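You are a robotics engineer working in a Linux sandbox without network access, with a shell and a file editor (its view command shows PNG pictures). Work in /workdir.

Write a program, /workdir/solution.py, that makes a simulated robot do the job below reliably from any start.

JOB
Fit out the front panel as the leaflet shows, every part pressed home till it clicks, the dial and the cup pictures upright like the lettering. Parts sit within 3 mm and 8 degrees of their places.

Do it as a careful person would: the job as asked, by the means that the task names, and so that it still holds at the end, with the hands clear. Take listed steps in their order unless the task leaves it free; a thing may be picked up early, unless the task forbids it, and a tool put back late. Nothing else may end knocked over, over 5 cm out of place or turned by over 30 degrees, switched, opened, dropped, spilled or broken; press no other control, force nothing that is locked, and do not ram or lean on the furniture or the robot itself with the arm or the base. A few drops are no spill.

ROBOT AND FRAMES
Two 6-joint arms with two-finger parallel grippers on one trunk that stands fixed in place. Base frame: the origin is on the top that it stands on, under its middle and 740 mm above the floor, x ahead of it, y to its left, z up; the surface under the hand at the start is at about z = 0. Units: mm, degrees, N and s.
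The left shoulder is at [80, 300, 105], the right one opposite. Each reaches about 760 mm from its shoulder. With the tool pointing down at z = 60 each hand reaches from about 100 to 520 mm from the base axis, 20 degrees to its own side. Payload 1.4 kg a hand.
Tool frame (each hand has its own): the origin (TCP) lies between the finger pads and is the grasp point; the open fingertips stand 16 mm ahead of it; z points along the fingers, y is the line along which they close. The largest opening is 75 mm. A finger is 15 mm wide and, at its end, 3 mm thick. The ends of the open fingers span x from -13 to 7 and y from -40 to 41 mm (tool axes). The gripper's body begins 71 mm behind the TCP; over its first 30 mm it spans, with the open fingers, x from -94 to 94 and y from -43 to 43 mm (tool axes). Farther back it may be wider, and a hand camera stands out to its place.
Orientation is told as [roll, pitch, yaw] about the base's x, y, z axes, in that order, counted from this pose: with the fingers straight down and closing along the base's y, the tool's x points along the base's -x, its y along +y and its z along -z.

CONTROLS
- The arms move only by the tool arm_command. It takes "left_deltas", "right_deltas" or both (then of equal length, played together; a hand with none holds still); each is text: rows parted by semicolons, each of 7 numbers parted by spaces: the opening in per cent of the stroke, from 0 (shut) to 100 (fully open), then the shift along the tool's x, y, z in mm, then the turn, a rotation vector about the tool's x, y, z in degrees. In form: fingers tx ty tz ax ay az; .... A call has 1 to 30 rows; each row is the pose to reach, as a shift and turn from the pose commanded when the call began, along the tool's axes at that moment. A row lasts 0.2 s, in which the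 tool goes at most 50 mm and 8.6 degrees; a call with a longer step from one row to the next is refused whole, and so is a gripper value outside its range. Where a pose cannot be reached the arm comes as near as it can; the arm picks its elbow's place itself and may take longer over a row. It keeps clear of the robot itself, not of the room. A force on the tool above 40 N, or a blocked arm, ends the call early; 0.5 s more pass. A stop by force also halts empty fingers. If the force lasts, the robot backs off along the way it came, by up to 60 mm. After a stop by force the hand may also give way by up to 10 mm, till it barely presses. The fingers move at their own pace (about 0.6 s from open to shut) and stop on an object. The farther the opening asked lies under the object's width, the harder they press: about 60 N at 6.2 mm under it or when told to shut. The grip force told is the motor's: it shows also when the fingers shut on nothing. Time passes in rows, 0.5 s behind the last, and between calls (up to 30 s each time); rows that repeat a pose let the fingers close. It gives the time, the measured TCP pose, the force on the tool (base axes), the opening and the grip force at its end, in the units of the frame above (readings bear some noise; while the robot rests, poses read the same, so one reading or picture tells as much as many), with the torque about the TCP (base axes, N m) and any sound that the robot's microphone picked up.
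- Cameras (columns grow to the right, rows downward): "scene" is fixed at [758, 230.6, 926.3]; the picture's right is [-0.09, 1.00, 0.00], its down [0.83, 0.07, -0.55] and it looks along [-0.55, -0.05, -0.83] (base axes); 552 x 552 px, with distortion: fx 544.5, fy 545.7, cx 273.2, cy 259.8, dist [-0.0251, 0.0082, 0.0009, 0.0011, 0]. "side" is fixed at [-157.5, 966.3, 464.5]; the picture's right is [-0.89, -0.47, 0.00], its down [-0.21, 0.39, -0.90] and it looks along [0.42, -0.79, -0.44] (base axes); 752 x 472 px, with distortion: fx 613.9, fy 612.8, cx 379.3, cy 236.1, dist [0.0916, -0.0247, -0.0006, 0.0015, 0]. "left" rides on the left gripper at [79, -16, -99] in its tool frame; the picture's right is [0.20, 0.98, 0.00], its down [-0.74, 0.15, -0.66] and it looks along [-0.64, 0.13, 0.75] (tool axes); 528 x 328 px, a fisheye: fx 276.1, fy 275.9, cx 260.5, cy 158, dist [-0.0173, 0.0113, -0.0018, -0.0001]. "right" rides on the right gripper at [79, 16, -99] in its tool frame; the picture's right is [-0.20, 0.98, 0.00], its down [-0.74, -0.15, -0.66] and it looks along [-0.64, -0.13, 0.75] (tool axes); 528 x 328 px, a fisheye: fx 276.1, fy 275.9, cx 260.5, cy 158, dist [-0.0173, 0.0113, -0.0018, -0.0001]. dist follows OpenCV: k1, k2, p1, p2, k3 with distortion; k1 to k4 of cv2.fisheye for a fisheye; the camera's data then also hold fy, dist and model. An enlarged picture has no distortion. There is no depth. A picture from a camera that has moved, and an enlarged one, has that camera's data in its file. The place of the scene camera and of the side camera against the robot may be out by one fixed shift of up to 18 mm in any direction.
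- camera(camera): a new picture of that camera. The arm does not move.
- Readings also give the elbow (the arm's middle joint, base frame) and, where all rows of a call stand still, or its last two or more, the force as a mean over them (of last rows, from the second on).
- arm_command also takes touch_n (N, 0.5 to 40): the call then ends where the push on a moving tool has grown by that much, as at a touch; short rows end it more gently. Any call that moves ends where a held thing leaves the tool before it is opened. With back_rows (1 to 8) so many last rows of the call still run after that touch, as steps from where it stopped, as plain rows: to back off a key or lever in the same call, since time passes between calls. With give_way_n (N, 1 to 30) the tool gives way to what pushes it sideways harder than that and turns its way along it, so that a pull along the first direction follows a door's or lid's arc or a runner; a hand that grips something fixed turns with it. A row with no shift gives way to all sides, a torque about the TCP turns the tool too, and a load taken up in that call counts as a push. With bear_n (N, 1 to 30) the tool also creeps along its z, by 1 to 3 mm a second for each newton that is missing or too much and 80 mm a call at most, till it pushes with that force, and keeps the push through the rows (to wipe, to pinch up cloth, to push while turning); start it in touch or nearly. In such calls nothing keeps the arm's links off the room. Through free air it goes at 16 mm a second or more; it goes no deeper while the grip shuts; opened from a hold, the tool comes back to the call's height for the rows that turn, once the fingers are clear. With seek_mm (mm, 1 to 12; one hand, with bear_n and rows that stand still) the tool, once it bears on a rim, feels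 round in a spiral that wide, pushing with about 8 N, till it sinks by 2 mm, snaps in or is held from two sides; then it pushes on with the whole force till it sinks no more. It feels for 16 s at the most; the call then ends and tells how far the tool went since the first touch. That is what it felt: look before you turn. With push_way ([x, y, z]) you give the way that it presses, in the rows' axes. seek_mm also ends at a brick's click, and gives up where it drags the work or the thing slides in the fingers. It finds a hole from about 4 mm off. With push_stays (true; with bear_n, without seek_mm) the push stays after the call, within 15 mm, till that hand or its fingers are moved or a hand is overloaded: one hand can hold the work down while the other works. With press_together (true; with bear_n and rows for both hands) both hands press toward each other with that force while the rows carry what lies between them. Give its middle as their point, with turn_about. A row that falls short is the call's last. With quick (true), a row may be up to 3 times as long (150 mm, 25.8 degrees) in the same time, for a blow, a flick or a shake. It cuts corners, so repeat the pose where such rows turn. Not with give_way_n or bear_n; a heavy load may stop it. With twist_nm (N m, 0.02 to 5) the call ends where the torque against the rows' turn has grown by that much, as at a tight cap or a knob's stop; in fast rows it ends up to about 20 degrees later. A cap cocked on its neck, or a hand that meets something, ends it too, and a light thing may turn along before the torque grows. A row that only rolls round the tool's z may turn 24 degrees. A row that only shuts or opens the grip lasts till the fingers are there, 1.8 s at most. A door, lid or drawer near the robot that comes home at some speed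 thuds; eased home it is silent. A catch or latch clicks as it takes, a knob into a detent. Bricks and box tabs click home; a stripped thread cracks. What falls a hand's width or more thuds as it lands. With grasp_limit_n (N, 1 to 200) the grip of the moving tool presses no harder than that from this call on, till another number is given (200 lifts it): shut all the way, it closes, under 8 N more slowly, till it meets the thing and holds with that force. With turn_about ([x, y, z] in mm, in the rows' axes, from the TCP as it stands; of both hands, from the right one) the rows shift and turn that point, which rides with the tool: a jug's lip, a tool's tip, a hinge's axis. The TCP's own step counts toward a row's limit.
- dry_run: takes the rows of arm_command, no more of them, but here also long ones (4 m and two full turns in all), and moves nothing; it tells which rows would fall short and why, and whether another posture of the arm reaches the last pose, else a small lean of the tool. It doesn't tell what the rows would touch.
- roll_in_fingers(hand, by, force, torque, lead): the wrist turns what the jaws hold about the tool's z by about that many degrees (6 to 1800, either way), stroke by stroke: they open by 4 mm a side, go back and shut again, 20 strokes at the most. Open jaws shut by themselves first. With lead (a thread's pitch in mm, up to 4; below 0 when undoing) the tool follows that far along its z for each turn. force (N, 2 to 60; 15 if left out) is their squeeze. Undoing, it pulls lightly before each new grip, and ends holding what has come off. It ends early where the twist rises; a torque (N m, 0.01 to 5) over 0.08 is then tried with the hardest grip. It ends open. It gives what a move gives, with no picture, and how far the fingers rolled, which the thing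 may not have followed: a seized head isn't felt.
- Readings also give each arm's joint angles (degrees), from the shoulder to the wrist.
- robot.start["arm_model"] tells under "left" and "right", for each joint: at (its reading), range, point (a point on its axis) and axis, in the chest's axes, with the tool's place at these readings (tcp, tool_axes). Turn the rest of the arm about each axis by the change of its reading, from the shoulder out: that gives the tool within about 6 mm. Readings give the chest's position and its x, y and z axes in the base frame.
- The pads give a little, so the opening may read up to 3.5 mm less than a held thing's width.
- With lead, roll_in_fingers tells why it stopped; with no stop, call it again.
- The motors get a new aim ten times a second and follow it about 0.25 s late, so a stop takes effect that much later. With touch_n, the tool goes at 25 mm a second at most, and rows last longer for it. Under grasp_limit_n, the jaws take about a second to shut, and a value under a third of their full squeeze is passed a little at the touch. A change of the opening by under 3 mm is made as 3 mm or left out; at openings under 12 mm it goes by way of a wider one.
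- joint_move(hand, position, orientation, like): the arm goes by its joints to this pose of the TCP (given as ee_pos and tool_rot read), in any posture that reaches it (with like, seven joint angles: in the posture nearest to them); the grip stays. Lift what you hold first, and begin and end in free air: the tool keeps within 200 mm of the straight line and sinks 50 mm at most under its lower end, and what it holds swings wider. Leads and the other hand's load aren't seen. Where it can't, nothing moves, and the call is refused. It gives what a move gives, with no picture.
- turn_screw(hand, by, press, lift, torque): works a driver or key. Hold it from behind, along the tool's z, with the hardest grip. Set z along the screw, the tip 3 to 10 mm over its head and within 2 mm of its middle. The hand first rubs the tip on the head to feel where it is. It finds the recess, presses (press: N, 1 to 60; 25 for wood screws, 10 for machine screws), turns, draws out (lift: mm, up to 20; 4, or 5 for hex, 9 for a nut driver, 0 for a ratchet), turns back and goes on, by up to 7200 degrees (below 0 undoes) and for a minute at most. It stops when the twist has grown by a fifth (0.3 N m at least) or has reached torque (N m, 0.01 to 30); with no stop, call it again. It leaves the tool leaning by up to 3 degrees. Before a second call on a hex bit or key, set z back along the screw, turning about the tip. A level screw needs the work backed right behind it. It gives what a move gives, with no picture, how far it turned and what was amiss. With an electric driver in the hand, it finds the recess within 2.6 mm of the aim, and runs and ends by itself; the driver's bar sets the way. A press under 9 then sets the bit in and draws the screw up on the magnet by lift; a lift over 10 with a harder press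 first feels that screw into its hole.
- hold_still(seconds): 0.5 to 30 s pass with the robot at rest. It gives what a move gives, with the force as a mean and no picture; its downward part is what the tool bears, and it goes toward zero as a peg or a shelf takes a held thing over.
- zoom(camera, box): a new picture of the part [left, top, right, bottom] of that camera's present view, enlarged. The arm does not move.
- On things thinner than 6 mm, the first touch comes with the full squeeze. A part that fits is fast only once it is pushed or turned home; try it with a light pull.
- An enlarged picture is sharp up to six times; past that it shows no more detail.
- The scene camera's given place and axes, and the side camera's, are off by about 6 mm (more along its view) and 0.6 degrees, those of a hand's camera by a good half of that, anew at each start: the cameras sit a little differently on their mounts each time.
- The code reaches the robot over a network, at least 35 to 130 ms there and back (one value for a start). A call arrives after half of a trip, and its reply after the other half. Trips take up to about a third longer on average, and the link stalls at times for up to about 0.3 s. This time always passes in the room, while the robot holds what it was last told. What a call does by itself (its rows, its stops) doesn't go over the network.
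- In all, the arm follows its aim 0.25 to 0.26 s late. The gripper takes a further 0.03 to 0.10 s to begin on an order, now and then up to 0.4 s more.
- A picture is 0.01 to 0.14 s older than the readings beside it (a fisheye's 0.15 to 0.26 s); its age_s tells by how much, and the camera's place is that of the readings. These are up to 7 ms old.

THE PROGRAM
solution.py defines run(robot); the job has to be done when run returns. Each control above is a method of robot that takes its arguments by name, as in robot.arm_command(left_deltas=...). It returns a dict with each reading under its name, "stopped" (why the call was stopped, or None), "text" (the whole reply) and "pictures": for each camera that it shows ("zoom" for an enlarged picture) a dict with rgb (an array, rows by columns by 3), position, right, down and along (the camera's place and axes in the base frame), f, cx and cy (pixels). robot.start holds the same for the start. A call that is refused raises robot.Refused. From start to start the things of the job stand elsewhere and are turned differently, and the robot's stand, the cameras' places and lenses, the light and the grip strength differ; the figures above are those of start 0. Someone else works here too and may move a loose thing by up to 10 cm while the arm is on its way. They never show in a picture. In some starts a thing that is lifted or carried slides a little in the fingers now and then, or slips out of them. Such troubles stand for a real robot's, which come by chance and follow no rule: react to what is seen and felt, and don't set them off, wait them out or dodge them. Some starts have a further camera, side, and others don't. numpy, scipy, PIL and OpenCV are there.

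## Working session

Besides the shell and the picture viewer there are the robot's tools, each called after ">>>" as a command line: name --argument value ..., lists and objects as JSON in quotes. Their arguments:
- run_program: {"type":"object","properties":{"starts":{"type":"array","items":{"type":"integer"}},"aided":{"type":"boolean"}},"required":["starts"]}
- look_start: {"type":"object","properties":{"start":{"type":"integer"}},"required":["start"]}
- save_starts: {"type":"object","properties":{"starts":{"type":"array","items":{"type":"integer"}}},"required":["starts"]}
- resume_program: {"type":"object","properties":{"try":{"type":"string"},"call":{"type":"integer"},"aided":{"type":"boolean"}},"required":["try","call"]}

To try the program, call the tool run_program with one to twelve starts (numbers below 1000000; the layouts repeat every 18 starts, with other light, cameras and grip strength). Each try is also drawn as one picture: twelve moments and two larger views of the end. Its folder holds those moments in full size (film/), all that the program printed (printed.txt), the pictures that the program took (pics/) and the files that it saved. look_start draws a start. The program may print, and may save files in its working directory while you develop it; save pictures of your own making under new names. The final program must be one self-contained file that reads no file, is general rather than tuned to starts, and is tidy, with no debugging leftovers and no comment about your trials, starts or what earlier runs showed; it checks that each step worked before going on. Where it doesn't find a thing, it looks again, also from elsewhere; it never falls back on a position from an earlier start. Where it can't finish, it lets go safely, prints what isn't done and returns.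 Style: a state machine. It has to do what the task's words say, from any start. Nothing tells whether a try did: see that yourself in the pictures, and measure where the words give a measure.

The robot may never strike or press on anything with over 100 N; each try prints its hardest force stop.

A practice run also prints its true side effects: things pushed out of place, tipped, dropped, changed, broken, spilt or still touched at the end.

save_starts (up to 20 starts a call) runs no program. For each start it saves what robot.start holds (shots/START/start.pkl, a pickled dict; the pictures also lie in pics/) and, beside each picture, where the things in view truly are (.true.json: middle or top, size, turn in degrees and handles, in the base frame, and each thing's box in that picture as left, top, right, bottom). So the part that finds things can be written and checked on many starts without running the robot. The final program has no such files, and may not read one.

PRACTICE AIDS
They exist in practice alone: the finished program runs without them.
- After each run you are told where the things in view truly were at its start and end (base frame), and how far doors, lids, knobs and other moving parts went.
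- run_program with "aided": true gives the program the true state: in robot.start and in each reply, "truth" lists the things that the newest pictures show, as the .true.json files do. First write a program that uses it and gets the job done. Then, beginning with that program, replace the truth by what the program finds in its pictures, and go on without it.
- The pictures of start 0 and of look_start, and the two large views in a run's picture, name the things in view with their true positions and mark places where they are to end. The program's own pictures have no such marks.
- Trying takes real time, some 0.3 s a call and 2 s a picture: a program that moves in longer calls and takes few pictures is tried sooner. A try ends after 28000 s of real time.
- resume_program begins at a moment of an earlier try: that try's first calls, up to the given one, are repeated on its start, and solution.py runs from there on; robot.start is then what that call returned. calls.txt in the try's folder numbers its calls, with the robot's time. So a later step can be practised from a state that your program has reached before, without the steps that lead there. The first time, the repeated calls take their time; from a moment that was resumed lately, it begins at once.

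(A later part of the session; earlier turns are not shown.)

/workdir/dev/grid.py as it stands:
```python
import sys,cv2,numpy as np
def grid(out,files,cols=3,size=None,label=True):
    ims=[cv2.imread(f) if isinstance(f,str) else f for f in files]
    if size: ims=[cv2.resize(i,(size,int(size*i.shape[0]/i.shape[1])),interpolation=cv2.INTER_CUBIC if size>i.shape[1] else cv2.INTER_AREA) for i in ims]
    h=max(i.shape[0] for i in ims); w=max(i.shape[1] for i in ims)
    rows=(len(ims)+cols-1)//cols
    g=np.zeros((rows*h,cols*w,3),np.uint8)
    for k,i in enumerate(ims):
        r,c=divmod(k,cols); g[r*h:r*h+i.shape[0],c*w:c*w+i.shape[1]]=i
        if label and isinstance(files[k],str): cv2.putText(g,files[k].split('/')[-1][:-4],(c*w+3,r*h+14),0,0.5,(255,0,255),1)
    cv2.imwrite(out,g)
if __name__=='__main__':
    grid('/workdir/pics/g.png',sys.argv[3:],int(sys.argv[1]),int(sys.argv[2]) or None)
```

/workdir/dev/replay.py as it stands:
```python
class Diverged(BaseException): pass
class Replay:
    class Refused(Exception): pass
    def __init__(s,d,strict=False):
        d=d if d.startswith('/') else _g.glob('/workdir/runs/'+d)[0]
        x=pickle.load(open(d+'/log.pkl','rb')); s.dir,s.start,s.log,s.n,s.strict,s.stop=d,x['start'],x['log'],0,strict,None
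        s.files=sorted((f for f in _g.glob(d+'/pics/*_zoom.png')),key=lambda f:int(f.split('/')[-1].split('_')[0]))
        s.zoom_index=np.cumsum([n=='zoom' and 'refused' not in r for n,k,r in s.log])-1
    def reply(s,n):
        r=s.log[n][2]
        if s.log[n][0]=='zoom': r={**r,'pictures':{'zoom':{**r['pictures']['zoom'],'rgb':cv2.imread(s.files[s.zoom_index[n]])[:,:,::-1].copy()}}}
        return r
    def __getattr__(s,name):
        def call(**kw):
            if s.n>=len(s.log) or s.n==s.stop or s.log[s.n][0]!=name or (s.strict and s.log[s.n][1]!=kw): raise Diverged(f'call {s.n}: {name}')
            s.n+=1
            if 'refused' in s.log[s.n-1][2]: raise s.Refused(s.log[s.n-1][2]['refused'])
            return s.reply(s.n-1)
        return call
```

```bash
cd /workdir; cat src/h_parts.py src/l_sight.py; cat dev/debug.py | head -120
```

```text
# --------------------------------------------------------------------------- what each part is and how it may be held
def tipped(degrees, toward=0.0):
    """The direction that lies this far from a part's z, toward that bearing."""
    return rot((0, 0, toward)) @ rot((0, degrees, 0)) @ EZ


class Part:
    """A part to be fitted.

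    seat: its pose on the panel when it is home. entry: its height above the seat when its foot meets the rim.
    loose: the greatest such height at which it may be let go. spins: turns about its z that leave it as it was.
    rests: its directions that point up when it lies flat; leans: those when it lies on the edge of something.
    pinches: bearing and width of the lines along which the fingers may close. They meet it at anchor and reach depth farther.
    top: where it is pressed. cues: the kinds of spot that may be this part. least: the quality from which a sighting counts.
    end_on: the angle from its z within which its head hides the rest of it.
    """
    spins, anchor, depth, drop_tilt, weight = [0], 0.0, 5.0, 15.0, 0.0
    pictured, round, tries, least, end_on = False, False, 10, 0.3, 0

    def __init__(self, name, shape, cues, seat):
        self.name, self.shape, self.cues, self.seat = name, shape, cues, shift(*seat)
        self.pose, self.handled, self.home = None, False, False
        grips = [(turn(0, 0, bearing - 90) @ shift(0, 0, self.anchor) @ pose(TOOL_DOWN) @ turn(0, tilt, 0) @ shift(-2, 0, self.depth - 16), width)
                 for bearing, width in self.pinches for tilt in range(-180, 180, 4)]
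        self.grips, self.widths = np.array([g for g, _ in grips]), np.array([w for _, w in grips], float)
        self.turns = np.array([turn(0, 0, a) for a in self.spins])

    def resting(self, up, yaw, point):
        """Its pose with this direction of it pointing up and its lowest corner at the height of the point."""
        R = rot((0, 0, yaw)) @ align(up, EZ)
        return pose(R, point - EZ * (self.shape.verts @ R[2]).min())

    def misfit(self, T, seat):
        """How far T lies beside and above the seat in mm, and by how many degrees it is tilted and turned."""
        D = inv(seat) @ T
        yaw = rotvec(align(D[:3, 2], EZ) @ D[:3, :3])[2]
        turned = 0.0 if len(self.spins) > 2 else min(abs(wrap(yaw - a)) for a in self.spins)
        return math.hypot(D[0, 3], D[1, 3]), D[2, 3], between(D[:3, 2], EZ), turned

    def seated(self, T, seat):
        """Its pose on the seat that is nearest to T."""
        if len(self.spins) > 2:
            return pose(align(T[:3, 2], seat[:3, 2]) @ T[:3, :3], seat[:3, 3])
        return min(seat @ self.turns, key=lambda home: apart(home, T)[1])

    def fit(self, shot, T, prior, reaches, screens):
        return Fit([shot], self.shape, T, prior, reaches, 1.0, screens)

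    def nearest_rest(self, R):
        """The orientation nearest to R in which it lies flat."""
        ups = [rot((0, 0, spin)) @ up for up in self.rests for spin in (range(0, 360, 3) if self.round else self.spins)]
        return align(R @ max(ups, key=lambda up: R[2] @ up), EZ) @ R

    def turned_by(self, A, B):
        """The least angle between two poses of it, as they look."""
        if self.round:
            return between(A[:3, 2], B[:3, 2])
        return min(angle(A[:3, :3].T @ B[:3, :3] @ spin[:3, :3]) for spin in self.turns)


class Cap(Part):
    pinches = [(0, 22), (90, 20), (180, 22), (270, 20)]
    rests, leans = [EZ, EX, -EX, EY, -EY, -EZ], [tipped(30, a) for a in range(0, 360, 45)]
    entry, loose, depth, top, pictured, tries = 6.7, 3.5, -1.0, 8.5, True, 24

    def __init__(self, colour, x):
        self.spins = [0, 180] if colour == "red" else [0]
        super().__init__(colour + " cap", cap_shape(colour), ["white", "dark"] if colour == "white" else [colour], (x, 0, 8.8))


class Gauge(Part):
    pinches = [(a, 54) for a in range(0, 360, 15)]
    rests, leans = [EZ, -EZ] + [tipped(80, a) for a in range(0, 360, 90)], [tipped(20)]
    entry, loose, anchor, top, weight, pictured, round, tries, least = 22.1, 12.0, 12.5, 16.9, 4.0, True, True, 4, 0.5

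    def __init__(self):
        super().__init__("gauge", gauge_shape(), ["white", "dark", "black"], (-125, 0, -4.6))

    def fit(self, shot, T, prior, reaches, screens):
        fit = super().fit(shot, T, prior, reaches, screens)
        if not fit.count or between(-fit.T[:3, 3], fit.T[:3, 2]) > 72:
            return fit
        fit.support *= 0.6
        return max([fit] + [DialFit(shot, start, prior, screens) for start in (T, fit.T)], key=lambda f: f.merit)


class Lens(Part):
    pinches, spins = [(90, 17.5)], list(range(0, 360, 15))
    rests, leans = [tipped(81)], [tipped(62), tipped(102), EZ]
    entry, loose, anchor, top, drop_tilt, round, end_on = 20.0, 11.0, 9.5, 17.0, 5.0, True, 24

    def __init__(self, colour, tone, y):
        super().__init__(colour + " lens", lens_shape(tone), [colour, "black"], (100, y, -3))


class Rocker(Part):
    pinches, spins = [(0, 27), (90, 35)], [0, 180]
    rests, leans = [EZ, tipped(82), tipped(82, 90), -EZ], [tipped(58), tipped(58, 90), tipped(105)]
    entry, loose, anchor, top, end_on = 20.0, 11.0, 5.5, 14.0, 15

    def __init__(self):
        super().__init__("rocker", rocker_shape(), ["red", "black"], (141.8, 0, -3.5))


class Knob(Part):
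    pinches, spins = [(90, 42)], list(range(0, 360, 15))
    rests, leans = [EZ, EX, -EZ], [tipped(20)]
    entry, loose, depth, top, round = 14.0, 6.0, 6.0, 14.0, True

    def __init__(self, name, x):
        super().__init__(name, knob_shape(), ["brown"], (x, 0, 20))


def parts_in_order():
    """The parts in the order of the leaflet's steps."""
    return ([Cap(colour, x) for colour, x in zip(CAP_PICTURES, SOCKET_X)]
            + [Gauge(), Lens("orange", "orange", -22), Lens("green", "lime", 22), Rocker()]
            + [Knob(name, x) for name, x in zip(("steam knob", "water knob"), SHAFT_X)])
# --------------------------------------------------------------------------- finding a part in a picture
class Window:
    """A square cut from a picture around a point, as if seen head-on, with cells of even size at that point."""

    def __init__(self, shot, point, half, cell, screens):
        self.point, self.cell, self.n = point, cell, int(half / cell)
        self.axes = align(EZ, point)
        span = np.arange(-self.n, self.n + 1) * cell
        self.pts = point + span[:, None, None] * self.axes[:, 1] + span[:, None] * self.axes[:, 0]
        self.valid = shot.shows(self.pts, screens)
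        self.rgb = shot.sample(shot.pixels(self.pts), 1 if cell * shot.f[0] / point[2] < 3 else 2)
        self.features, self._odds = colour_features(self.rgb), {}

    def background(self):
        return 0.06 + sum(self.like(tone) * cv2.blur(self.like(tone), (int(90 / self.cell),) * 2) for tone in ("mat", "steel", "black"))

    def edges(self):
        slope = np.sqrt(sum((cv2.Sobel(self.rgb, -1, *d, scale=1 / 8) ** 2).sum(2) for d in ((1, 0), (0, 1))))
        return cv2.GaussianBlur((slope / (slope + 8) - 0.4) * self.valid, (0, 0), 0.7)

    def like(self, tone):
        return likeness(self.features, tone).astype(np.float32)

    def odds(self, tone):
        """The log odds, in each cell, of a thing of this tone against the background."""
        if tone not in self._odds:
            like = 0.25 if TONE_NAMES[tone] == "chrome" else self.like(tone)
            self._odds[tone] = (np.log((0.06 + like) / self.background) * self.valid).astype(np.float32)
        return self._odds[tone]

    def paint(self, shape, T, half):
        """The tones that the shape shows at pose T, in the cells within half mm of the middle."""
        margin = max(0, self.n - int(half / self.cell) - 1)
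        pts = self.pts[margin:len(self.pts) - margin, margin:len(self.pts) - margin]
        return shape.paint(inv(T)[:3, 3], apply(inv(T), pts.reshape(-1, 3))).reshape(pts.shape[:2])

    def slide(self, shape, T):
        """The best score of the shape as it slides across the window, and the ray through its origin there."""
        tones = self.paint(shape, T, shape.radius + 2)
        rim = cv2.morphologyEx((tones + 1).astype(np.uint8), cv2.MORPH_GRADIENT, np.ones((3, 3))) > 0
        layers = [(self.odds(tone), tones == tone) for tone in np.unique(tones[tones >= 0])] + [(3 * self.edges, rim)]
        score = sum(cv2.matchTemplate(cells, mask.astype(np.float32), cv2.TM_CCORR) for cells, mask in layers)
        i, j = np.unravel_index(score.argmax(), score.shape)
        return float(score[i, j]) * self.cell ** 2, self.pts[i + len(tones) // 2, j + len(tones) // 2]


class Sighting:
    """A part fitted to a picture: local is its pose in the camera's frame, pose in the base frame.

    agreement tells how well its faces have their colours, shown how much of it is in sight, and evidence sums up both
    its colours and its edges, for the choice between parts and between poses.
    """

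    def __init__(self, shot, part, start, prior, screens, reaches=(14, 9, 5, 3)):
        self.shot, self.part, self.flat, self.floor = shot, part, False, 0.0
        self.fit = part.fit(shot, start, prior, reaches, screens)
        self.local, self.pose = self.fit.T, shot.pose @ self.fit.T
        self.agreement = self.shown = self.evidence = 0.0
        if self.fit.count:
            self._weigh(part.shape, screens)

    def _weigh(self, shape, screens):
        window, back = Window(self.shot, self.local[:3, 3], shape.radius + 1, shape.radius / 26, ()), inv(self.local)
        tones = window.paint(shape, self.local, shape.radius + 1)
        pts, shown = window.pts[tones >= 0], np.zeros(tones.shape, bool)
        shown[tones >= 0] = self.shot.shows(pts * np.minimum(shape.first_hit(back[:3, 3], apply(back, pts))[0], 1.5)[:, None], screens)
        masks = {tone: (tones == tone) & shown for tone in np.unique(tones[shown])}
        likes = np.array([(window.like(tone)[m].mean(), m.sum() ** 0.5) for tone, m in masks.items() if TONE_NAMES[tone] != "chrome"])
        if len(likes):
            self.agreement, self.shown = float(np.average(likes[:, 0], weights=likes[:, 1])), float(shown[tones >= 0].mean())
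            colours = sum(np.minimum(1.0, window.like(tone) * 14 - 5)[m].sum() if TONE_NAMES[tone] != "chrome" else 0.0 for tone, m in masks.items())
            self.evidence = colours * window.cell ** 2 + 8 * self.fit.count * (self.fit.support - 0.5)

    @property
    def quality(self):
        return self.fit.merit * self.agreement

    @property
    def good(self):
        return self.quality > self.part.least and self.shown > 0.35

    @property
    def fair(self):
        """Whether it will do where the part is expected anyway."""
        return self.quality > 0.62 * self.part.least and self.shown > 0.35

    @property
    def readable(self):
        """Whether the part's picture faces the camera, if it has one."""
        return not self.part.pictured or between(-self.local[:3, 3], self.local[:3, 2]) < 72

    @property
    def sure(self):
        return self.good and self.readable


class Hold:
    """A part in the fingers; local is its pose in the tool's frame. Their pads have turned it square to them."""
    DOUBT, SLID = np.array([1.2, 0.25, 0.65, 1.0, 4.0, 1.0]), np.array([4.8, 0.5, 4.0, 3.0, 30.0, 3.0])
    SCATTER = np.random.default_rng(2).normal(size=(40, 6)) * (2.5, 0, 2.5, 0, 8, 0) * np.linspace(0.7, 3, 40)[:, None]

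    def __init__(self, arm, part):
        self.arm, self.part, self.sighting, self.trusted = arm, part, None, True
        local = inv(arm.tool()) @ part.pose
        bearing = math.degrees(math.atan2(local[1, 1], local[1, 0]))
        nearest, self.width = min(part.pinches, key=lambda pinch: abs(wrap(2 * (pinch[0] - bearing))))
        bearing += 0 if part.round else wrap(2 * (nearest - bearing)) / 2
        R = align(local[:3, :3] @ rot((0, 0, bearing)) @ EX, EY) @ local[:3, :3]
        self.local = self.expected = pose(R, apply(local, EZ * part.anchor) * (1, 0, 1) - R[:, 2] * part.anchor)

    @property
    def firm(self):
        return self.width - 6 < self.arm.width < self.width + 6

    @property
    def pose(self):
        return self.arm.tool() @ self.local

    @property
    def foot(self):
        return apply(self.local, EZ * self.part.shape.verts[:, 2].min())

    def screen(self):
        return self.part.shape, inv(self.arm.mount) @ self.local, 1.0

    def see(self, shot, screens=()):
        """Finds the part in a picture, also where it has slid in the fingers; tells whether it did.

        Seen end-on, a part shows too little of its tilt for that to be refined.
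        """
        eye, screens = inv(self.arm.mount), [shot.hand(0.5), *screens]
        end_on = between(self.arm.mount[:3, 3] - self.local[:3, 3], self.local[:3, 2]) < self.part.end_on

        def fit(start, doubt, pivoted=False):
            doubt = np.minimum(doubt, [9, 9, 9, 0.7, 0.7, 0.7]) if end_on and not pivoted else doubt
            return Sighting(shot, self.part, eye @ start, near(eye @ self.expected, doubt, eye[:3, :3]), screens)
        best = fit(self.local, self.DOUBT)
        if not best.sure or self.sighting is None or best.quality < 0.8 * self.sighting.quality:
            for k, step in enumerate(self.SCATTER):
                if k >= 6 and best.sure or best.quality > 0.7:
                    break
                start = pose(rot(step[3:]) @ self.local[:3, :3], self.local[:3, 3] + step[:3])
                other = fit(start, self.DOUBT if k < 6 else self.SLID, k >= 12)
                best = max(best, other, key=lambda s: s.evidence) if k < 12 or other.good else best
        if best.fair:
            mm, degrees = apart(self.arm.mount @ best.local, self.expected if self.sighting is None else self.local)
            if mm > (4.5 if self.sighting is None else 1.5) or degrees > 8:
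                best = fit(self.arm.mount @ best.local, self.SLID, degrees > 8)
                self.expected = self.arm.mount @ best.local
            self.local, self.sighting = self.arm.mount @ best.local, best
        return best.fair

    def lower(self, mm):
        """Takes in that the part is so much lower than it seemed, and so farther along the line of sight."""
        ray = self.local[:3, 3] - self.arm.mount[:3, 3]
        self.local = self.expected = shift(*ray * mm / -(self.arm.tool()[2, :3] @ ray)) @ self.local


def search(shot, part, point, reach, screens, floor=None):
    """The best sighting of a part that lies within about reach mm of a point; None if that is out of view.

    It lies on the mat or a board, unless the height of another floor is given.
    """
    back, eye = inv(shot.pose), shot.pose[:3, 3]
    if apply(back, point)[2] < 30 or eye[2] < point[2] + 30:
        return None
    window, found = Window(shot, apply(back, point), reach + part.shape.radius + 4, part.shape.radius / 15, screens), []
    for up in part.rests + part.leans:
        for yaw in range(0, 360, 360 if part.round and abs(up[2]) > 0.99 else 15):
            T = part.resting(up, yaw, EZ * (floor or BOARD_TOP / 2))
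            T[:3, 3] = eye + (point - eye) * (T[2, 3] - eye[2]) / (point[2] - eye[2])
            score, ray = window.slide(part.shape, back @ T)
            ray = shot.pose[:3, :3] @ ray
            T[:3, 3] = eye + ray * (T[2, 3] - eye[2]) / min(ray[2], -1.0)
            found.append((score, T))
    starts = []
    for _, T in sorted(found, key=lambda x: -x[0]):
        if len(starts) < part.tries and all(part.turned_by(T, other) > 25 for other in starts):
            starts.append(T)
    rough = sorted((Sighting(shot, part, back @ T, near(back @ T, (6, 6, 4, 12, 12, 20), back[:3, :3]), screens) for T in starts), key=lambda s: -s.evidence)
    return rough[0] if rough[0].agreement < 0.4 else best_lying(rough[:part.tries // 3 + 1], screens, floor)


def best_lying(rough, screens, floor=None):
    """The best of these sightings once each is made to lie on something, flat or leaning."""
    shot, part = rough[0].shot, rough[0].part
    boards, sightings = boards_around(shot, rough[0], screens), []
    for T in [s.pose for s in rough]:
        flat = pose(part.nearest_rest(T[:3, :3]), T[:3, 3])
        if apart(flat, T)[1] < 20:
            sightings.append(lying(shot, part, flat, floor or floor_under(part, flat, T[:3, 3], boards), True, screens))
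        if apart(flat, T)[1] > 4:
            corner = apply(T, part.shape.verts[(part.shape.verts @ T[2, :3]).argmin()])
            sightings.append(lying(shot, part, T, floor or floor_under(part, T, corner, boards), False, screens))
    return max(sightings, key=lambda s: s.evidence)


def boards_around(shot, sighting, screens):
    """The outlines on the bench of the white boards near a part; they are convex, so their hulls reach on under it."""
    span, back = np.arange(-60.0, 61.0), inv(shot.pose)
    pts = np.dstack([*np.meshgrid(span + sighting.pose[0, 3], span + sighting.pose[1, 3]), np.full((121, 121), BOARD_TOP)])
    seen = apply(back, pts)
    white = likeness(colour_features(shot.sample(shot.pixels(seen))), "steel") > 0.5
    white &= shot.shows(seen, [*screens, (sighting.part.shape, sighting.local, 1.5)])
    outlines = cv2.findContours(cv2.morphologyEx(white.astype(np.uint8), cv2.MORPH_OPEN, np.ones((4, 4))), cv2.RETR_EXTERNAL, cv2.CHAIN_APPROX_SIMPLE)[0]
    return [(cv2.convexHull(o) + pts[0, 0, :2]).astype(np.float32) for o in outlines if cv2.contourArea(o) > 500]


def floor_under(part, T, foot, boards):
    """Whether a part bears on a board or the mat at this foot; near a board's edge its apparent size decides."""
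    inside = max([cv2.pointPolygonTest(board, foot[:2].tolist(), True) for board in boards] + [-99.0])
    lowest = apply(T, part.shape.verts)[:, 2].min()
    return BOARD_TOP * (np.clip(lowest - 2.5, -5, 5) / 6 + inside / (0.5 * part.shape.radius) > 0)


def lying(shot, part, T, floor, flat, screens):
    """A sighting of a part that stands on a floor, about as at pose T. One that lies flat counts for more."""
    back, eye = inv(shot.pose), shot.pose[:3, 3]
    doubt = (0.8 if floor <= BOARD_TOP else 4.0) + max(0.0, math.hypot(*(eye - shot.arm.kin.base)[:2]) - 420) / 30

    def drop(T):
        return (part.shape.verts @ T[2, :3]).min()
    start = back @ pose(T[:3, :3], eye + (T[:3, 3] - eye) * (floor - drop(T) - eye[2]) / (T[2, 3] - eye[2]))
    loose = near(start, (9, 9, 9, 0.7, 0.7, 20) if flat else (9, 9, 9, 10, 10, 20), back[:3, :3])

    def prior(local):
        placed = shot.pose @ local
        return np.append(loose(local), (placed[2, 3] + drop(T if flat else placed) - floor) / doubt)
    sighting = Sighting(shot, part, start, prior, screens, (8, 5, 4, 3))
    sighting.flat, sighting.floor = flat, floor
    sighting.evidence += 1.0 * flat * sighting.fit.count
    return sighting
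# dev only: writes debug.txt and overlay pictures
import os as _os
np.set_printoptions(precision=1,suppress=True,linewidth=200)
_LOG=[]; _N=[0]; _JOB=[None]; _PICS=[True]
def _say(*a):
    j=_JOB[0]; n=len(j.robot.log) if isinstance(getattr(j.robot,'__dict__',{}).get('log'),list) and 'n' not in j.robot.__dict__ else j.robot.n
    _LOG.append(f'{n} '+' '.join(f'{x:.2f}' if isinstance(x,float) else str(x) for x in a))
    if _PICS[0]: open('debug.txt','a').write(_LOG[-1]+'\n')
def _snap(shot,items,txt):
    if not _PICS[0]: return ''
    im=shot.rgb[:,:,::-1].copy()
    for shape,T in items:
        e,s=shape.outline(inv(T)[:3,3],1.3); P=apply(T,shape.on_edges(e,s)[0]); P=P[P[:,2]>10]
        for u in shot.pixels(P):
            if abs(u).max()<3000: cv2.circle(im,(int(u[0]*16),int(u[1]*16)),11,(255,0,255),-1,cv2.LINE_AA,4)
    _N[0]+=1; txt=f'v{_N[0]} {txt}'
    cv2.putText(im,txt,(3,18),0,.65,(0,0,0),3); cv2.putText(im,txt,(3,18),0,.65,(0,255,255),1)
    cv2.imwrite(f'v{_N[0]:03d}.jpg',im,[cv2.IMWRITE_JPEG_QUALITY,88]); return f'v{_N[0]}'
def _q(s): return 'None' if not s else f's{s.fit.support:.2f} a{s.agreement:.2f} q{s.quality:.2f} sh{s.shown:.1f}'
def _wrap(cls,name,after):
    f=getattr(cls,name)
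    def g(self,*a,**k):
        r=f(self,*a,**k); after(self,r,*a,**k); return r
    g.__name__=name; setattr(cls,name,g)
def _run(self):
    _JOB[0]=self; state=self.survey
    while state:
        _say('==',state.__name__,self.part.name if self.part else '',self.arm.hand if self.arm else '','t',self.bench.arms[0].reply['t'] if not self.arm else self.arm.reply['t'])
        try: state=state()
        except (Blocked,self.robot.Refused) as e:
            _say('!!',type(e).__name__,str(e)[:230]); state=self.recover
Job.run=_run
def _sight(b,r,shot,part,point,reach):
    _say('  sight',part.name,point,_q(r),*([r.pose[:3,3],'up',r.pose[2,:3],'flat',r.flat,_snap(shot,[(part.shape,r.local)],part.name+' '+_q(r))] if r else []))
_wrap(Bench,'sight',_sight)
_wrap(Bench,'sight_again',lambda b,r,shot,part:_say('  again',*(['None'] if r is None else [r[:3,3],'moved',offset_from(r,part.pose)]),_snap(shot,[(part.shape,inv(shot.pose)@(part.pose if r is None else r))],'again')))
_wrap(Bench,'sight_seated',lambda b,r,shot,part,seat:_say('  seated',_q(r),np.array(part.misfit(r.pose,seat)),(inv(seat)@r.pose)[:3,3],'clicks',b.clicks()-_JOB[0].clicks,_snap(shot,[(part.shape,r.local)],'seated '+_q(r))))
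_wrap(Bench,'bare',lambda b,r,*a:_say('  bare',r))
_wrap(Bench,'find_panel',lambda b,r:_say('  panel',r,b.calibration.place))
def _see(h,r,shot,screens=()):
    if not screens: _say('  hold',r,_q(h.sighting),'w',h.arm.width,'off',offset_from(h.local,h.expected),'at',h.local[:3,3],_snap(shot,[(h.part.shape,inv(h.arm.mount)@h.local)],'hold '+_q(h.sighting)))
_wrap(Hold,'see',_see)
_wrap(Hold,'lower',lambda h,r,mm:_say('  lower',mm))
_fit=[None,None]
def _cfit(c,r,shot,screens=()): _fit[:]=r,shot
_wrap(Calibration,'fit',_cfit)
def _measure(j,r,learn=False):
    f,shot=_fit; h=j.hold; t=[f'  measure p{f.support:.2f}/{f.count}']
    if h and j.seat is not None:
        D=inv(j.part.seated(h.pose,j.seat)); t+=[_q(h.sighting),'foot',apply(inv(j.seat)@j.arm.tool(),h.foot)-EZ*j.part.shape.verts[:,2].min(),'rot',rotvec((D@h.pose)[:3,:3]),'at',h.local[:3,3]]
    if j.seat is not None: t+=['cal',(j.seat-j.bench.seat(j.part))[:3,3]]
    _say(*t,_snap(shot,[(PANEL,f.T)]+([h.screen()[:2]] if h else []),'measure'))
_wrap(Job,'measure',_measure)
def _press(a,r,q,n,since=0):
    j=_JOB[0]; rel=apply(inv(j.seat),(j.hold.pose if j.hold else a.tool()@shift(*FINGERTIP))[:3,3])
    _say('  press',n,'F',np.array(a.reply[a.hand+'_contact_force']),'enc',rel,'clicks',a.clicks,'w',a.width,*[l for l in a.reply['text'].splitlines() if 'heard' in l or 'leant' in l])
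_wrap(Arm,'press',_press)
_wrap(Arm,'rub',lambda a,r,*x:_say('  rub'))
_wrap(Arm,'settle',lambda a,r,*x,**k:_say('  settle',r))
def _take(a,r,reply):
    if _JOB[0]:
        for l in reply['text'].splitlines():
            if 'heard' in l or 'leant' in l: _say('  ##',l[:160])
_wrap(Arm,'take',_take)
_h=Job.height
def _height(j):
    r=_h(j); _say('  height',r); return r
Job.height=_height
_wrap(Planner,'pick',lambda p,r,*a:_say('  pick',*(['None'] if r is None else [r[0].hand,'tilt',float(tilt_of(r[1])),'y',float(r[1][2,1]),r[1][:3,3],'open',float(r[2])])))
_wrap(Planner,'carry',lambda p,r,*a:_say('  plan',*(['None'] if r is None else [r[0],'tilt',float(tilt_of(r[1])),r[1][:3,3],'rel',r[2]])))
```

```bash
cd /workdir; cat dev/lg; grep -n "rocker" runs/020_start1/debug.txt | head -3; W=200 dev/lg 020_start1 . 409 500 | head -90
```

```text
#!/bin/sh
# lg RUN PATTERN [FROM TO]
sed 's/  */ /g; s/\[ /[/g' /workdir/runs/$1/debug.txt | awk -v a=${3:-0} -v b=${4:-99999} '$1>=a && $1<=b' | grep -E "$2" | cut -c1-${W:-170}
6:81   sight rocker [478. 352.  14.] s0.36 a0.38 q0.12 sh1.0 [491.7 356.9  19.8] up [0.  1.  0.1] flat False v3
7:83   sight rocker [358.  86.  14.] s0.79 a0.92 q0.64 sh1.0 [333.6  85.8  20.6] up [1.  0.  0.1] flat True v4
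314:409 == approach rocker left t 705.70
409 measure p0.94/233 cal [0.8 0.1 -0.4] v93
409 seated s0.86 a0.94 q0.56 sh0.9 [1. 2.7 2.4 0. ] [0.8 -0.5 2.7] clicks 1 v94
409 == next_part green lens left t 705.70
409 == approach rocker left t 705.70
409 pick left tilt 1.61 y -0.00 [341.4 85.7 32.4] open 49.00
411 again [332.4 89.4 19.7] moved [-1.2 3.6 -0.9 0.5 0. 0.4] v95
411 pick left tilt 1.70 y 0.01 [340.1 89.3 31.4] open 49.00
411 == grasp rocker left t 709.80
413 settle [0.4 1.2 0.7 -0.2 0.1 -0. ]
415 settle [-0.2 0.6 -0.9 -0.2 0.4 0.3]
418 hold True s0.81 a0.88 q0.61 sh1.0 w 34.10 off [-0.2 -0.1 0.6 0.8 -3.5 -0.4] at [7.3 -0.1 13.4] v96
418 == carry rocker left t 720.70
418 plan stop tilt 5.13 [191.3 -70.3 25.3] rel 0.00
419 == set_down rocker left t 723.60
420 hold True s0.76 a0.88 q0.57 sh1.0 w 34.10 off [-0.3 -0.1 0.7 0.6 -2.8 -0.6] at [7.2 -0.1 13.5] v97
420 bare True
422 settle [0.3 0.9 -0.8 0. -0.1 0.2]
426 == seek rocker left t 732.40
428 sight rocker [183.7 -66.9 13.3] s0.79 a0.90 q0.63 sh1.0 [183.8 -67.5 12.7] up [1. 0. 0.1] flat True v98
428 == approach rocker left t 733.80
428 pick right tilt 38.29 y -0.00 [195.7 -74.5 20.8] open 49.00
431 again [181.5 -67.6 13.1] moved [-2.3 -0.1 0.4 0.1 -0.4 -0. ] v99
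431 pick right tilt 38.00 y 0.00 [193.4 -74.6 21.3] open 49.00
431 == grasp rocker right t 745.40
432 settle [-1.2 -0.5 -0.1 0.2 0.4 -0.2]
434 settle [-0.2 0.8 0.4 0.5 -0.3 -0.4]
437 hold True s0.57 a0.90 q0.44 sh1.0 w 34.10 off [1.4 0.1 0.3 -0.5 6.1 0.7] at [7.9 0.1 15.3] v100
437 == carry rocker right t 753.60
437 plan seat tilt 50.12 [188.8 77.3 46.3] rel 5.14
438 == align rocker right t 759.90
439 measure p0.48/201 v101
439 == find_panel rocker right t 759.90
441 == carry rocker right t 762.20
441 plan stop tilt 31.52 [191.6 -78.9 21.6] rel 0.00
442 == set_down rocker right t 770.50
443 hold True s0.66 a0.86 q0.49 sh1.0 w 34.10 off [0.3 -0.1 -0.2 -0.3 0.1 0.5] at [6.8 -0.1 14.8] v102
443 bare True
447 settle [0.6 0.1 -1.7 -0.2 -0.3 -0.1]
451 == seek rocker right t 783.40
453 sight rocker [184. -67.4 14.3] s0.76 a0.85 q0.57 sh1.0 [185. -68.6 13.1] up [1. -0. 0.1] flat True v103
453 == approach rocker right t 784.80
453 pick right tilt 37.73 y 0.01 [191.9 -80.5 21.4] open 49.00
455 again [183.6 -67.1 13.1] moved [-1.4 1.6 -0. -0.3 0.6 0.7] v104
455 pick right tilt 37.77 y -0.01 [190.8 -78.8 21.4] open 49.00
455 == grasp rocker right t 787.10
458 settle [0.2 0.5 0. -0.2 -0.3 -0.1]
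461 settle [-0.1 -0.2 -0.1 -0.2 -0.7 -0.1]
464 hold True s0.59 a0.89 q0.45 sh1.0 w 34.10 off [1.6 0.1 0.2 -0.3 6.6 0.6] at [7.3 0.1 15.2] v105
464 == carry rocker right t 801.30
464 plan seat tilt 50.11 [188.8 77. 45.8] rel 5.56
465 == align rocker right t 808.00
466 measure p0.49/208 v106
466 == find_panel rocker right t 808.00
468 == carry rocker right t 810.20
468 plan stop tilt 31.58 [191.3 -78.3 21.9] rel 0.00
469 == set_down rocker right t 818.50
470 hold True s0.66 a0.86 q0.49 sh1.0 w 34.10 off [0.3 -0.1 -0.3 -0.2 0. 0.2] at [6. -0.1 14.7] v107
470 bare True
474 settle [-0. -0.5 -2.1 -0.1 -0.6 -0.3]
478 == seek rocker right t 831.30
480 sight rocker [184.7 -66.8 14.6] s0.74 a0.85 q0.55 sh1.0 [185.2 -68.9 13.1] up [1. -0. 0.1] flat True v108
480 == approach rocker right t 832.80
480 pick right tilt 37.79 y 0.00 [192.2 -80.7 21.3] open 49.00
482 again [184.9 -66.5 13.2] moved [-0.3 2.4 0.1 0.2 -0.3 0.1] v109
482 pick right tilt 37.77 y 0.01 [191.9 -78.4 21.5] open 49.00
482 == grasp rocker right t 835.10
485 settle [-0.8 -0.2 -0.6 -0.2 -0.3 -0.4]
489 settle [-0.3 0.1 -0.1 0.4 -0.2 -0.1]
492 hold True s0.61 a0.90 q0.47 sh1.0 w 34.10 off [1.2 0. -0. -0.1 6. 0.3] at [7.2 0. 15.1] v110
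492 == carry rocker right t 851.60
492 plan seat tilt 50.26 [188.8 76.9 45.7] rel 5.53
493 == align rocker right t 858.30
494 measure p0.48/206 v111
494 == find_panel rocker right t 858.30
496 == carry rocker right t 860.50
496 plan stop tilt 35.08 [191.1 -78.1 21.2] rel 0.00
497 == set_down rocker right t 868.40
498 hold True s0.66 a0.86 q0.49 sh1.0 w 34.10 off [0.1 -0.1 -0.4 0. 0.3 -0. ] at [6. -0.1 14.8] v112
498 bare True
500 settle [-0.3 0.8 -1.7 0.2 0.2 -0.1]
```

```bash
cd /workdir; python3 dev/grid.py 3 520 runs/020_start1/v101.jpg runs/020_start1/v106.jpg runs/020_start1/v100.jpg; cat src/f_fit.py
```

```text
# --------------------------------------------------------------------------- fitting shapes to pictures
class Shot(View):
    """An enlarged picture of a hand's camera, with balanced colours. Its pose follows what is learnt about the arm."""

    def __init__(self, data, arm):
        super().__init__(data)
        self.arm, self.q, self.width, self.gain = arm, arm.q, arm.width, mat_gain(self.rgb, arm.gain)
        self.image = self.rgb.astype(np.float32) * self.gain
        self._blurred, self._errors = {}, None

    @property
    def pose(self):
        if self._errors is not self.arm.errors:
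            self._errors, self._tool = self.arm.errors, self.arm.tool(self.q)
        return self._tool @ self.arm.mount

    def hand(self, grow=1.0):
        return finger_shape(round(self.width * 2) / 2), inv(self.arm.mount), grow

    def blurred(self, level):
        if level not in self._blurred:
            self._blurred[level] = cv2.GaussianBlur(self.image, (0, 0), 0.7 * level)
        return self._blurred[level]

    def coarse_rays(self):
        return self.rays(np.dstack(np.meshgrid(np.arange(1.5, self.w, 4), np.arange(1.5, self.h, 4))))

    def covered(self, screens):
        """Which of the coarse rays meet these shapes, each given with its pose in the camera's frame and a margin."""
        rays = self.coarse_rays() * 2000
        hit = np.zeros(rays.shape[:2], bool)
        for shape, T, grow in screens:
            hit[~hit] = shape.first_hit(inv(T)[:3, 3], apply(inv(T), rays[~hit]), grow)[0] < 1
        return hit

    def shows(self, pts, screens):
        """Which of these points of the camera's frame are in the picture and behind none of the screens."""
        shown = self.inside(self.pixels(pts), 4) & (pts[..., 2] > 15)
        for shape, T, grow in screens:
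            shown[shown] = shape.first_hit(inv(T)[:3, 3], apply(inv(T), pts[shown]), grow)[0] > 1
        return shown

    def sample(self, uv, level=1):
        uv = np.asarray(uv, np.float32)
        flat = uv.reshape(-1, uv.shape[-2], 2)
        return cv2.remap(self.blurred(level), flat[..., 0], flat[..., 1], cv2.INTER_LINEAR, borderMode=cv2.BORDER_REPLICATE).reshape(uv.shape[:-1] + (3,))


class Matches:
    """Points on a shape's edges and where the picture shows those edges, within reach pixels of them."""

    def __init__(self, shot, shape, T, reach, step, screens=()):
        self.shot, eye = shot, inv(T)[:3, 3]
        edge, share = shape.outline(eye, step)
        pts, tangent = shape.on_edges(edge, share)
        cam = apply(T, pts)
        uv = shot.pixels(cam)
        d = shot.pixels(cam + 0.1 * tangent @ T[:3, :3].T) - uv
        length = np.linalg.norm(d, axis=1)
        keep = shot.shows(cam, screens) & (length * cam[:, 2] > 0.02 * shot.f[0])
        self.edge, self.share, self.pts, uv = edge[keep], share[keep], pts[keep], uv[keep]
        self.normal = np.stack([d[keep, 1], -d[keep, 0]], 1) / length[keep, None]
        self.target, self.weight = uv, np.zeros(len(uv))
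        if len(uv):
            self._search(uv, shape.tone[self.edge], reach)

    def _search(self, uv, tone, reach):
        level = 1 if reach <= 12 else 2 if reach <= 30 else 3
        n = int(math.ceil(reach / level)) + 3
        t = np.arange(-n, n + 1) * float(level)
        rgb = self.shot.sample(uv[:, None] + t[None, :, None] * self.normal[:, None], level)
        slope = np.linalg.norm(rgb[:, 2:] - rgb[:, :-2], axis=2)
        like = likeness(colour_features(rgb), tone[:, None])
        inner, outer, mid = np.maximum(like[:, 6:], like[:, 5:-1]), np.minimum(like[:, :-6], like[:, 1:-5]), slope[:, 2:-2]
        outer *= (tone != TONE_NAMES.index("chrome"))[:, None]
        peak = (mid >= slope[:, 1:-3]) & (mid >= slope[:, 3:-1])
        quality = peak * mid ** 2 / (mid ** 2 + 15.0 ** 2) * (0.05 + 0.95 * inner) * (1 - 0.7 * outer)
        k = (quality * np.exp(-0.5 * (t[3:-3] / reach) ** 2) * mid ** 0.25).argmax(1)
        rows = np.arange(len(uv))
        a, b, c = slope[rows, k + 1], slope[rows, k + 2], slope[rows, k + 3]
        offset = t[k + 3] + level * np.clip(0.5 * (a - c) / np.minimum(a - 2 * b + c, -1e-6), -0.5, 0.5)
        self.target, self.weight = uv + offset[:, None] * self.normal, quality[rows, k]

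    def residuals(self, T):
        """Pixels by which the points miss their edges, and how these change with a shift and turn in the shape's axes."""
        cam = apply(T, self.pts)
        g = self.normal * self.shot.f / cam[:, 2:]
        g = np.column_stack([g, -(g * cam[:, :2]).sum(1) / cam[:, 2]]) @ T[:3, :3]
        return ((self.shot.pixels(cam) - self.target) * self.normal).sum(1), np.hstack([g, np.cross(self.pts, g) * math.radians(1)])


def nudged(T, step):
    return T @ pose(rot(step[3:]), step[:3])


def step_between(A, B):
    """The step by which A is nudged to B."""
    D = inv(A) @ B
    return np.concatenate([D[:3, 3], rotvec(D[:3, :3])])


def offset_from(T, T0, frame=np.eye(3)):
    """Shift and turn of T from T0, along the axes of the given frame."""
    return np.concatenate([(T[:3, 3] - T0[:3, 3]) @ frame, rotvec(T[:3, :3] @ T0[:3, :3].T) @ frame])


def near(T0, sigma, frame=np.eye(3)):
    """A prior for fit: the pose lies within these standard deviations of T0."""
    return lambda T: offset_from(T, T0, frame) / np.asarray(sigma, float)


class Fit:
    """A shape's pose T in the frame of a camera, fitted to one or more pictures that it took from one place.

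    support is the share of the shape's visible edges that the pictures bear out, count their number.
    """

    def __init__(self, shots, shape, T, prior, reaches, step, screens=()):
        self.T, self.support, self.count, self.cov = T, 0.0, 0, np.eye(6) * 1e4
        for reach in reaches:
            self.matches = [m for m in (Matches(s, shape, self.T, reach, step, screens) for s in shots) if len(m.pts)]
            if sum(len(m.pts) for m in self.matches) < 8:
                return
            for _ in range(3):
                self._improve(prior, reach)
        r = np.concatenate([m.residuals(self.T)[0] for m in self.matches])
        w = np.concatenate([m.weight for m in self.matches])
        self.count, self.support = len(r), float(np.mean(np.minimum(1.0, w / 0.5) * np.exp(-0.5 * (r / 1.2) ** 2)))

    @property
    def merit(self):
        return self.support * self.count / (self.count + 30.0)

    def _improve(self, prior, reach):
        r, J = (np.concatenate(x) for x in zip(*[m.residuals(self.T) for m in self.matches]))
        scale = max(0.6, reach / 3.5)
        w = np.concatenate([m.weight for m in self.matches]) / (1 + (r / scale) ** 2) ** 2 / (2 * scale) ** 2
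        self._step(r, J, w, prior)

    def _step(self, r, J, w, prior):
        p = prior(self.T)
        Jp = np.array([(prior(nudged(self.T, 0.01 * e)) - p) / 0.01 for e in np.eye(6)]).T
        self.cov = np.linalg.inv(J.T @ (J * w[:, None]) + Jp.T @ Jp + 1e-6 * np.eye(6))
        self.T = nudged(self.T, -self.cov @ (J.T @ (w * r) + Jp.T @ p))



class DialFit(Fit):
    """The gauge's pose, fitted to the print on its dial, since its chrome ring shows more edges than it has."""
    POINTS = np.dstack([*np.meshgrid(DIAL_SPAN, DIAL_SPAN), np.full(DIAL_INK.shape, DIAL_Z)])
    TURNED = [cv2.GaussianBlur(cv2.warpAffine(DIAL_INK, cv2.getRotationMatrix2D((60, 60), -a, 1), (121, 121)), (0, 0), 1.2)[::3, ::3] for a in range(0, 360, 5)]

    def __init__(self, shot, T, prior, screens):
        self.shot, self.T, self.support, self.count, self.cov = shot, T, 0.0, 0, np.eye(6) * 1e4
        self.shown = shot.shows(apply(T, self.POINTS), screens) & (np.hypot(*self.POINTS[..., :2].T) < 22.4)
        if self.shown.sum() < 2500:
            return
        spin = self._spin()
        self.T = T @ spin
        self.shown = shot.shows(apply(self.T, self.POINTS), screens) & (np.hypot(*self.POINTS[..., :2].T) < 22.4)
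        for blur in (1.6, 1.6, 1.6, 1.6, 1.1, 1.1, 1.1, 0.7, 0.7, 0.7, 0.45, 0.45, 0.45):
            self._align(blur, lambda T: prior(T @ inv(spin)))
        self.count = int(self.shown.sum() / 30)

    def _ink(self):
        green = self.shot.sample(self.shot.pixels(apply(self.T, self.POINTS)))[..., 1]
        paper = cv2.morphologyEx(green, cv2.MORPH_CLOSE, np.ones((15, 15)))
        return np.clip(1.25 * (1 - green / (paper + 1)) - 0.06, 0, 1) * self.shown

    def _spin(self):
        """The turn that lays the print on the picture best, with the hub up to 5 mm off."""
        ink = np.pad(cv2.GaussianBlur(self._ink().astype(np.float32), (0, 0), 2)[::3, ::3], 4)
        scores = np.array([cv2.matchTemplate(ink, turned - turned.mean(), cv2.TM_CCORR) for turned in self.TURNED])
        k, v, u = np.unravel_index(scores.argmax(), scores.shape)
        return shift((u - 4) * 3 * DIAL_CELL, (v - 4) * 3 * DIAL_CELL, 0) @ turn(0, 0, 5 * k)

    def _align(self, blur, prior):
        seen, printed = (cv2.GaussianBlur(x.astype(np.float32), (0, 0), blur / DIAL_CELL) for x in (self._ink(), DIAL_INK * self.shown))
        seen *= printed.sum() / max(seen.sum(), 1e-6)
        g = np.dstack(np.gradient((seen + printed) / 2, DIAL_CELL)[::-1])[self.shown]
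        pts, r = self.POINTS[self.shown], (seen - printed)[self.shown]
        ray = pts - inv(self.T)[:3, 3]
        g = np.column_stack([g, -(g * ray[:, :2]).sum(1) / ray[:, 2]])
        self.support = max(0.0, float(np.corrcoef(seen[self.shown] + 1e-6 * pts[:, 0], printed[self.shown])[0, 1]))
        self._step(r, np.hstack([g, np.cross(pts, g) * math.radians(1)]), np.full(len(r), 0.012 / blur ** 2 / np.mean(r ** 2)), prior)
```

View /workdir/pics/g.png

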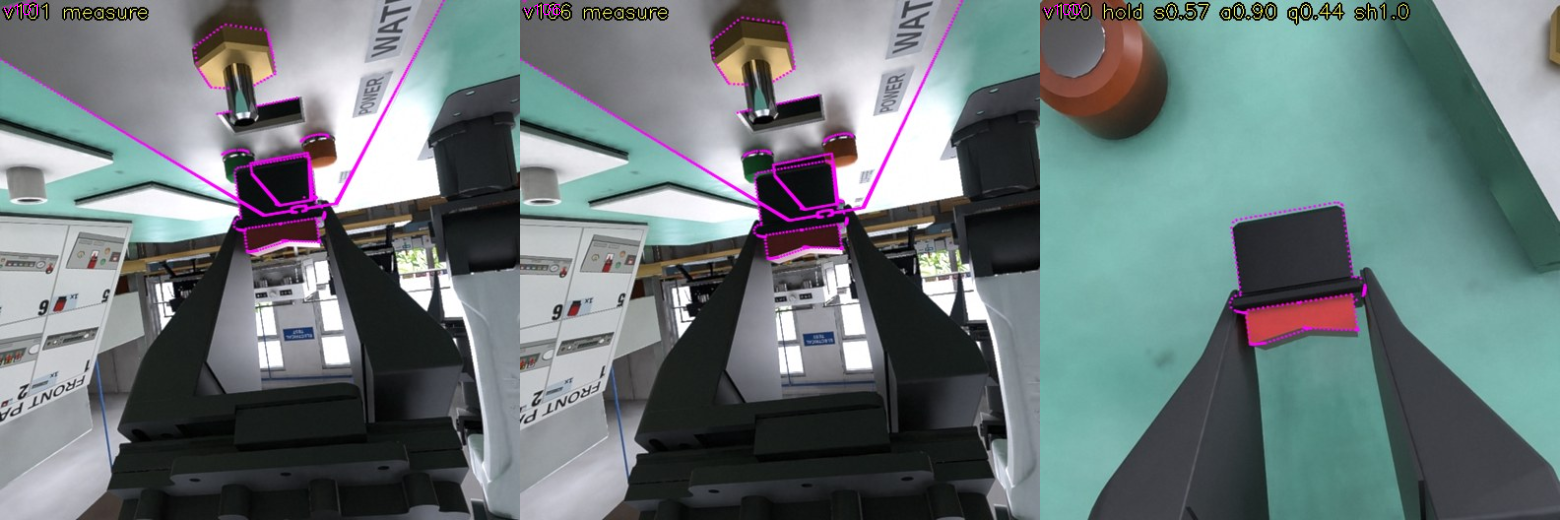

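```bash
cd /workdir; cat dev/state.py; (python3 dev/state.py 020_start1 438:align > /tmp/s1.txt 2>&1 &) ; W=220 dev/lg 020_start7 . 153 198 | head -70
```

```text
# state.py RUN CALL:STATE ... : replays runs/NNN_solution.py and pickles the job at those state boundaries -> cache/state_RUN_CALL.pkl
import sys,glob as _g,pickle
_run_name=sys.argv[1]; _wanted={(int(a.split(':')[0]),a.split(':')[1]) for a in sys.argv[2:]}
exec(compile(open(f'/workdir/runs/{_run_name[:3]}_solution.py').read(),'sol','exec'))
exec(open('/workdir/dev/replay.py').read())
_PICS[0]=False
class _P(pickle.Pickler):
    def persistent_id(s,o): return 'robot' if o is robot else None
def _gs(s): return {k:({} if k=='_blurred' else v) for k,v in s.__dict__.items() if k!='image'}
Shot.__getstate__=_gs
robot=Replay(_run_name,True); job=Job(robot); _JOB[0]=job; state=job.survey
while _wanted:
    key=(robot.n,state.__name__)
    if key in _wanted:
        _wanted.remove(key); _P(open(f'/workdir/cache/state_{_run_name}_{robot.n}.pkl','wb')).dump((job,key[1])); print('saved',key,flush=True)
        if not _wanted: break
    try: state=state()
    except (Blocked,robot.Refused): state=job.recover
153 measure p0.92/359 cal [-0.2 0.1 0.5] v32
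153 seated s0.96 a0.98 q0.76 sh0.8 [0.2 0.2 1.1 0.6] [-0.2 0. 0.2] clicks 1 v33
153 == next_part white cap left t 284.70
153 == approach yellow cap left t 284.70
153 pick left tilt 43.70 y -0.18 [691.6 222.5 21.7] open 36.50
155 again [703.8 216.6 6.8] moved [1.9 -4.4 -1.2 -0.1 0.6 1.1] v34
155 pick left tilt 43.14 y -0.00 [693.7 218. 20.6] open 34.00
155 == grasp yellow cap left t 291.60
158 settle [-3.6 0.4 -7.1 -0.1 1.3 -0.1]
160 settle [1. 0. 0.7 -0.1 -0. 0. ]
163 hold True s0.73 a0.78 q0.43 sh0.9 w 18.90 off [0. 0. 0. 0. 0. 0.] at [-0.8 -0. 22.2] v35
163 == carry yellow cap left t 304.60
163 plan None
164 == set_down yellow cap left t 306.30
165 hold True s0.79 a0.78 q0.48 sh0.9 w 18.90 off [0. 0. 0. 0. 0. 0.] at [-2.7 0.2 24.9] v36
165 bare True
165 == carry yellow cap left t 306.30
165 plan None
166 == set_down yellow cap left t 308.10
167 hold True s0.80 a0.77 q0.49 sh0.9 w 18.90 off [-0.3 0. 0.5 -0.4 -0.1 0. ] at [-3. 0.2 25.4] v37
167 bare True
169 settle [0.6 -0. 0.4 0. -0.3 0.1]
173 == seek yellow cap left t 317.50
175 sight yellow cap [703.8 216.6 9.3] s0.67 a0.85 q0.49 sh1.0 [698.3 216.5 6.8] up [-0. -0. 1.] flat True v38
175 == approach yellow cap left t 319.50
175 pick left tilt 39.65 y 0.32 [689.1 218.2 25.2] open 39.00
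177 again [701.3 220.4 5.5] moved [3. 3.9 -1.3 -0.1 0.5 1. ] v39
177 pick left tilt 43.14 y -0.18 [691.2 222.1 21.3] open 36.50
179 again [702.9 214.2 4.8] moved [1.7 -6.1 -0.7 0.3 -0.1 1.5] v40
179 pick left tilt 43.20 y 0.00 [692.9 215.7 18.6] open 34.00
179 == grasp yellow cap left t 326.80
181 settle [0.1 1.3 -2. 0.3 0.2 -0. ]
185 settle [0.5 -0.1 2.1 -0.2 0.1 0.2]
188 hold True s0.76 a0.88 q0.53 sh0.9 w 19.00 off [0.2 0. 1.4 0. -0.2 0. ] at [0.5 0. 17.2] v41
188 == carry yellow cap left t 341.20
188 plan seat tilt 43.88 [280.8 186.4 55.5] rel 3.50
189 == align yellow cap left t 345.60
190 measure p0.91/284 s0.67 a0.87 q0.44 sh0.9 foot [-0.8 2.9 23.3] rot [1.3 3.2 1.2] at [0.5 -0.2 16.7] cal [0. -0.6 0.6] v42
190 == mistrust yellow cap left t 345.60
192 hold True s0.70 a0.89 q0.49 sh0.9 w 19.00 off [0.4 -0. 1.2 -0.3 -0.5 -0. ] at [0.6 -0. 17. ] v43
192 == carry yellow cap left t 347.70
192 plan seat tilt 43.67 [280.8 186.7 55.5] rel 3.50
193 == align yellow cap left t 349.50
194 measure p0.93/311 s0.70 a0.87 q0.46 sh0.9 foot [-1.1 0.1 27.8] rot [-1.4 1.5 0.7] at [1. -0.1 16.3] cal [-0.1 -0.3 0.4] v44
194 == mistrust yellow cap left t 349.50
196 hold True s0.66 a0.90 q0.46 sh0.9 w 19.00 off [0. 0. 0. 0. 0. 0.] at [0.7 -0.1 16.9] v45
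196 == carry yellow cap left t 351.80
196 plan None
196 !! NoWay no free way
196 == recover yellow cap left t 351.80
197 hold True s0.69 a0.90 q0.48 sh0.9 w 19.00 off [0. -0. 0. 0. 0. 0.] at [0.7 -0.1 16.9] v46
197 == carry yellow cap left t 351.80
197 plan None
197 !! NoWay no free way
197 == recover yellow cap left t 351.80
198 hold True s0.72 a0.89 q0.49 sh0.9 w 19.00 off [-0.1 0.1 0.2 0.6 0.1 -0.1] at [0.6 -0. 17.1] v47
198 == carry yellow cap left t 351.80
198 plan None
198 !! NoWay no free way
198 == recover yellow cap left t 351.80
```

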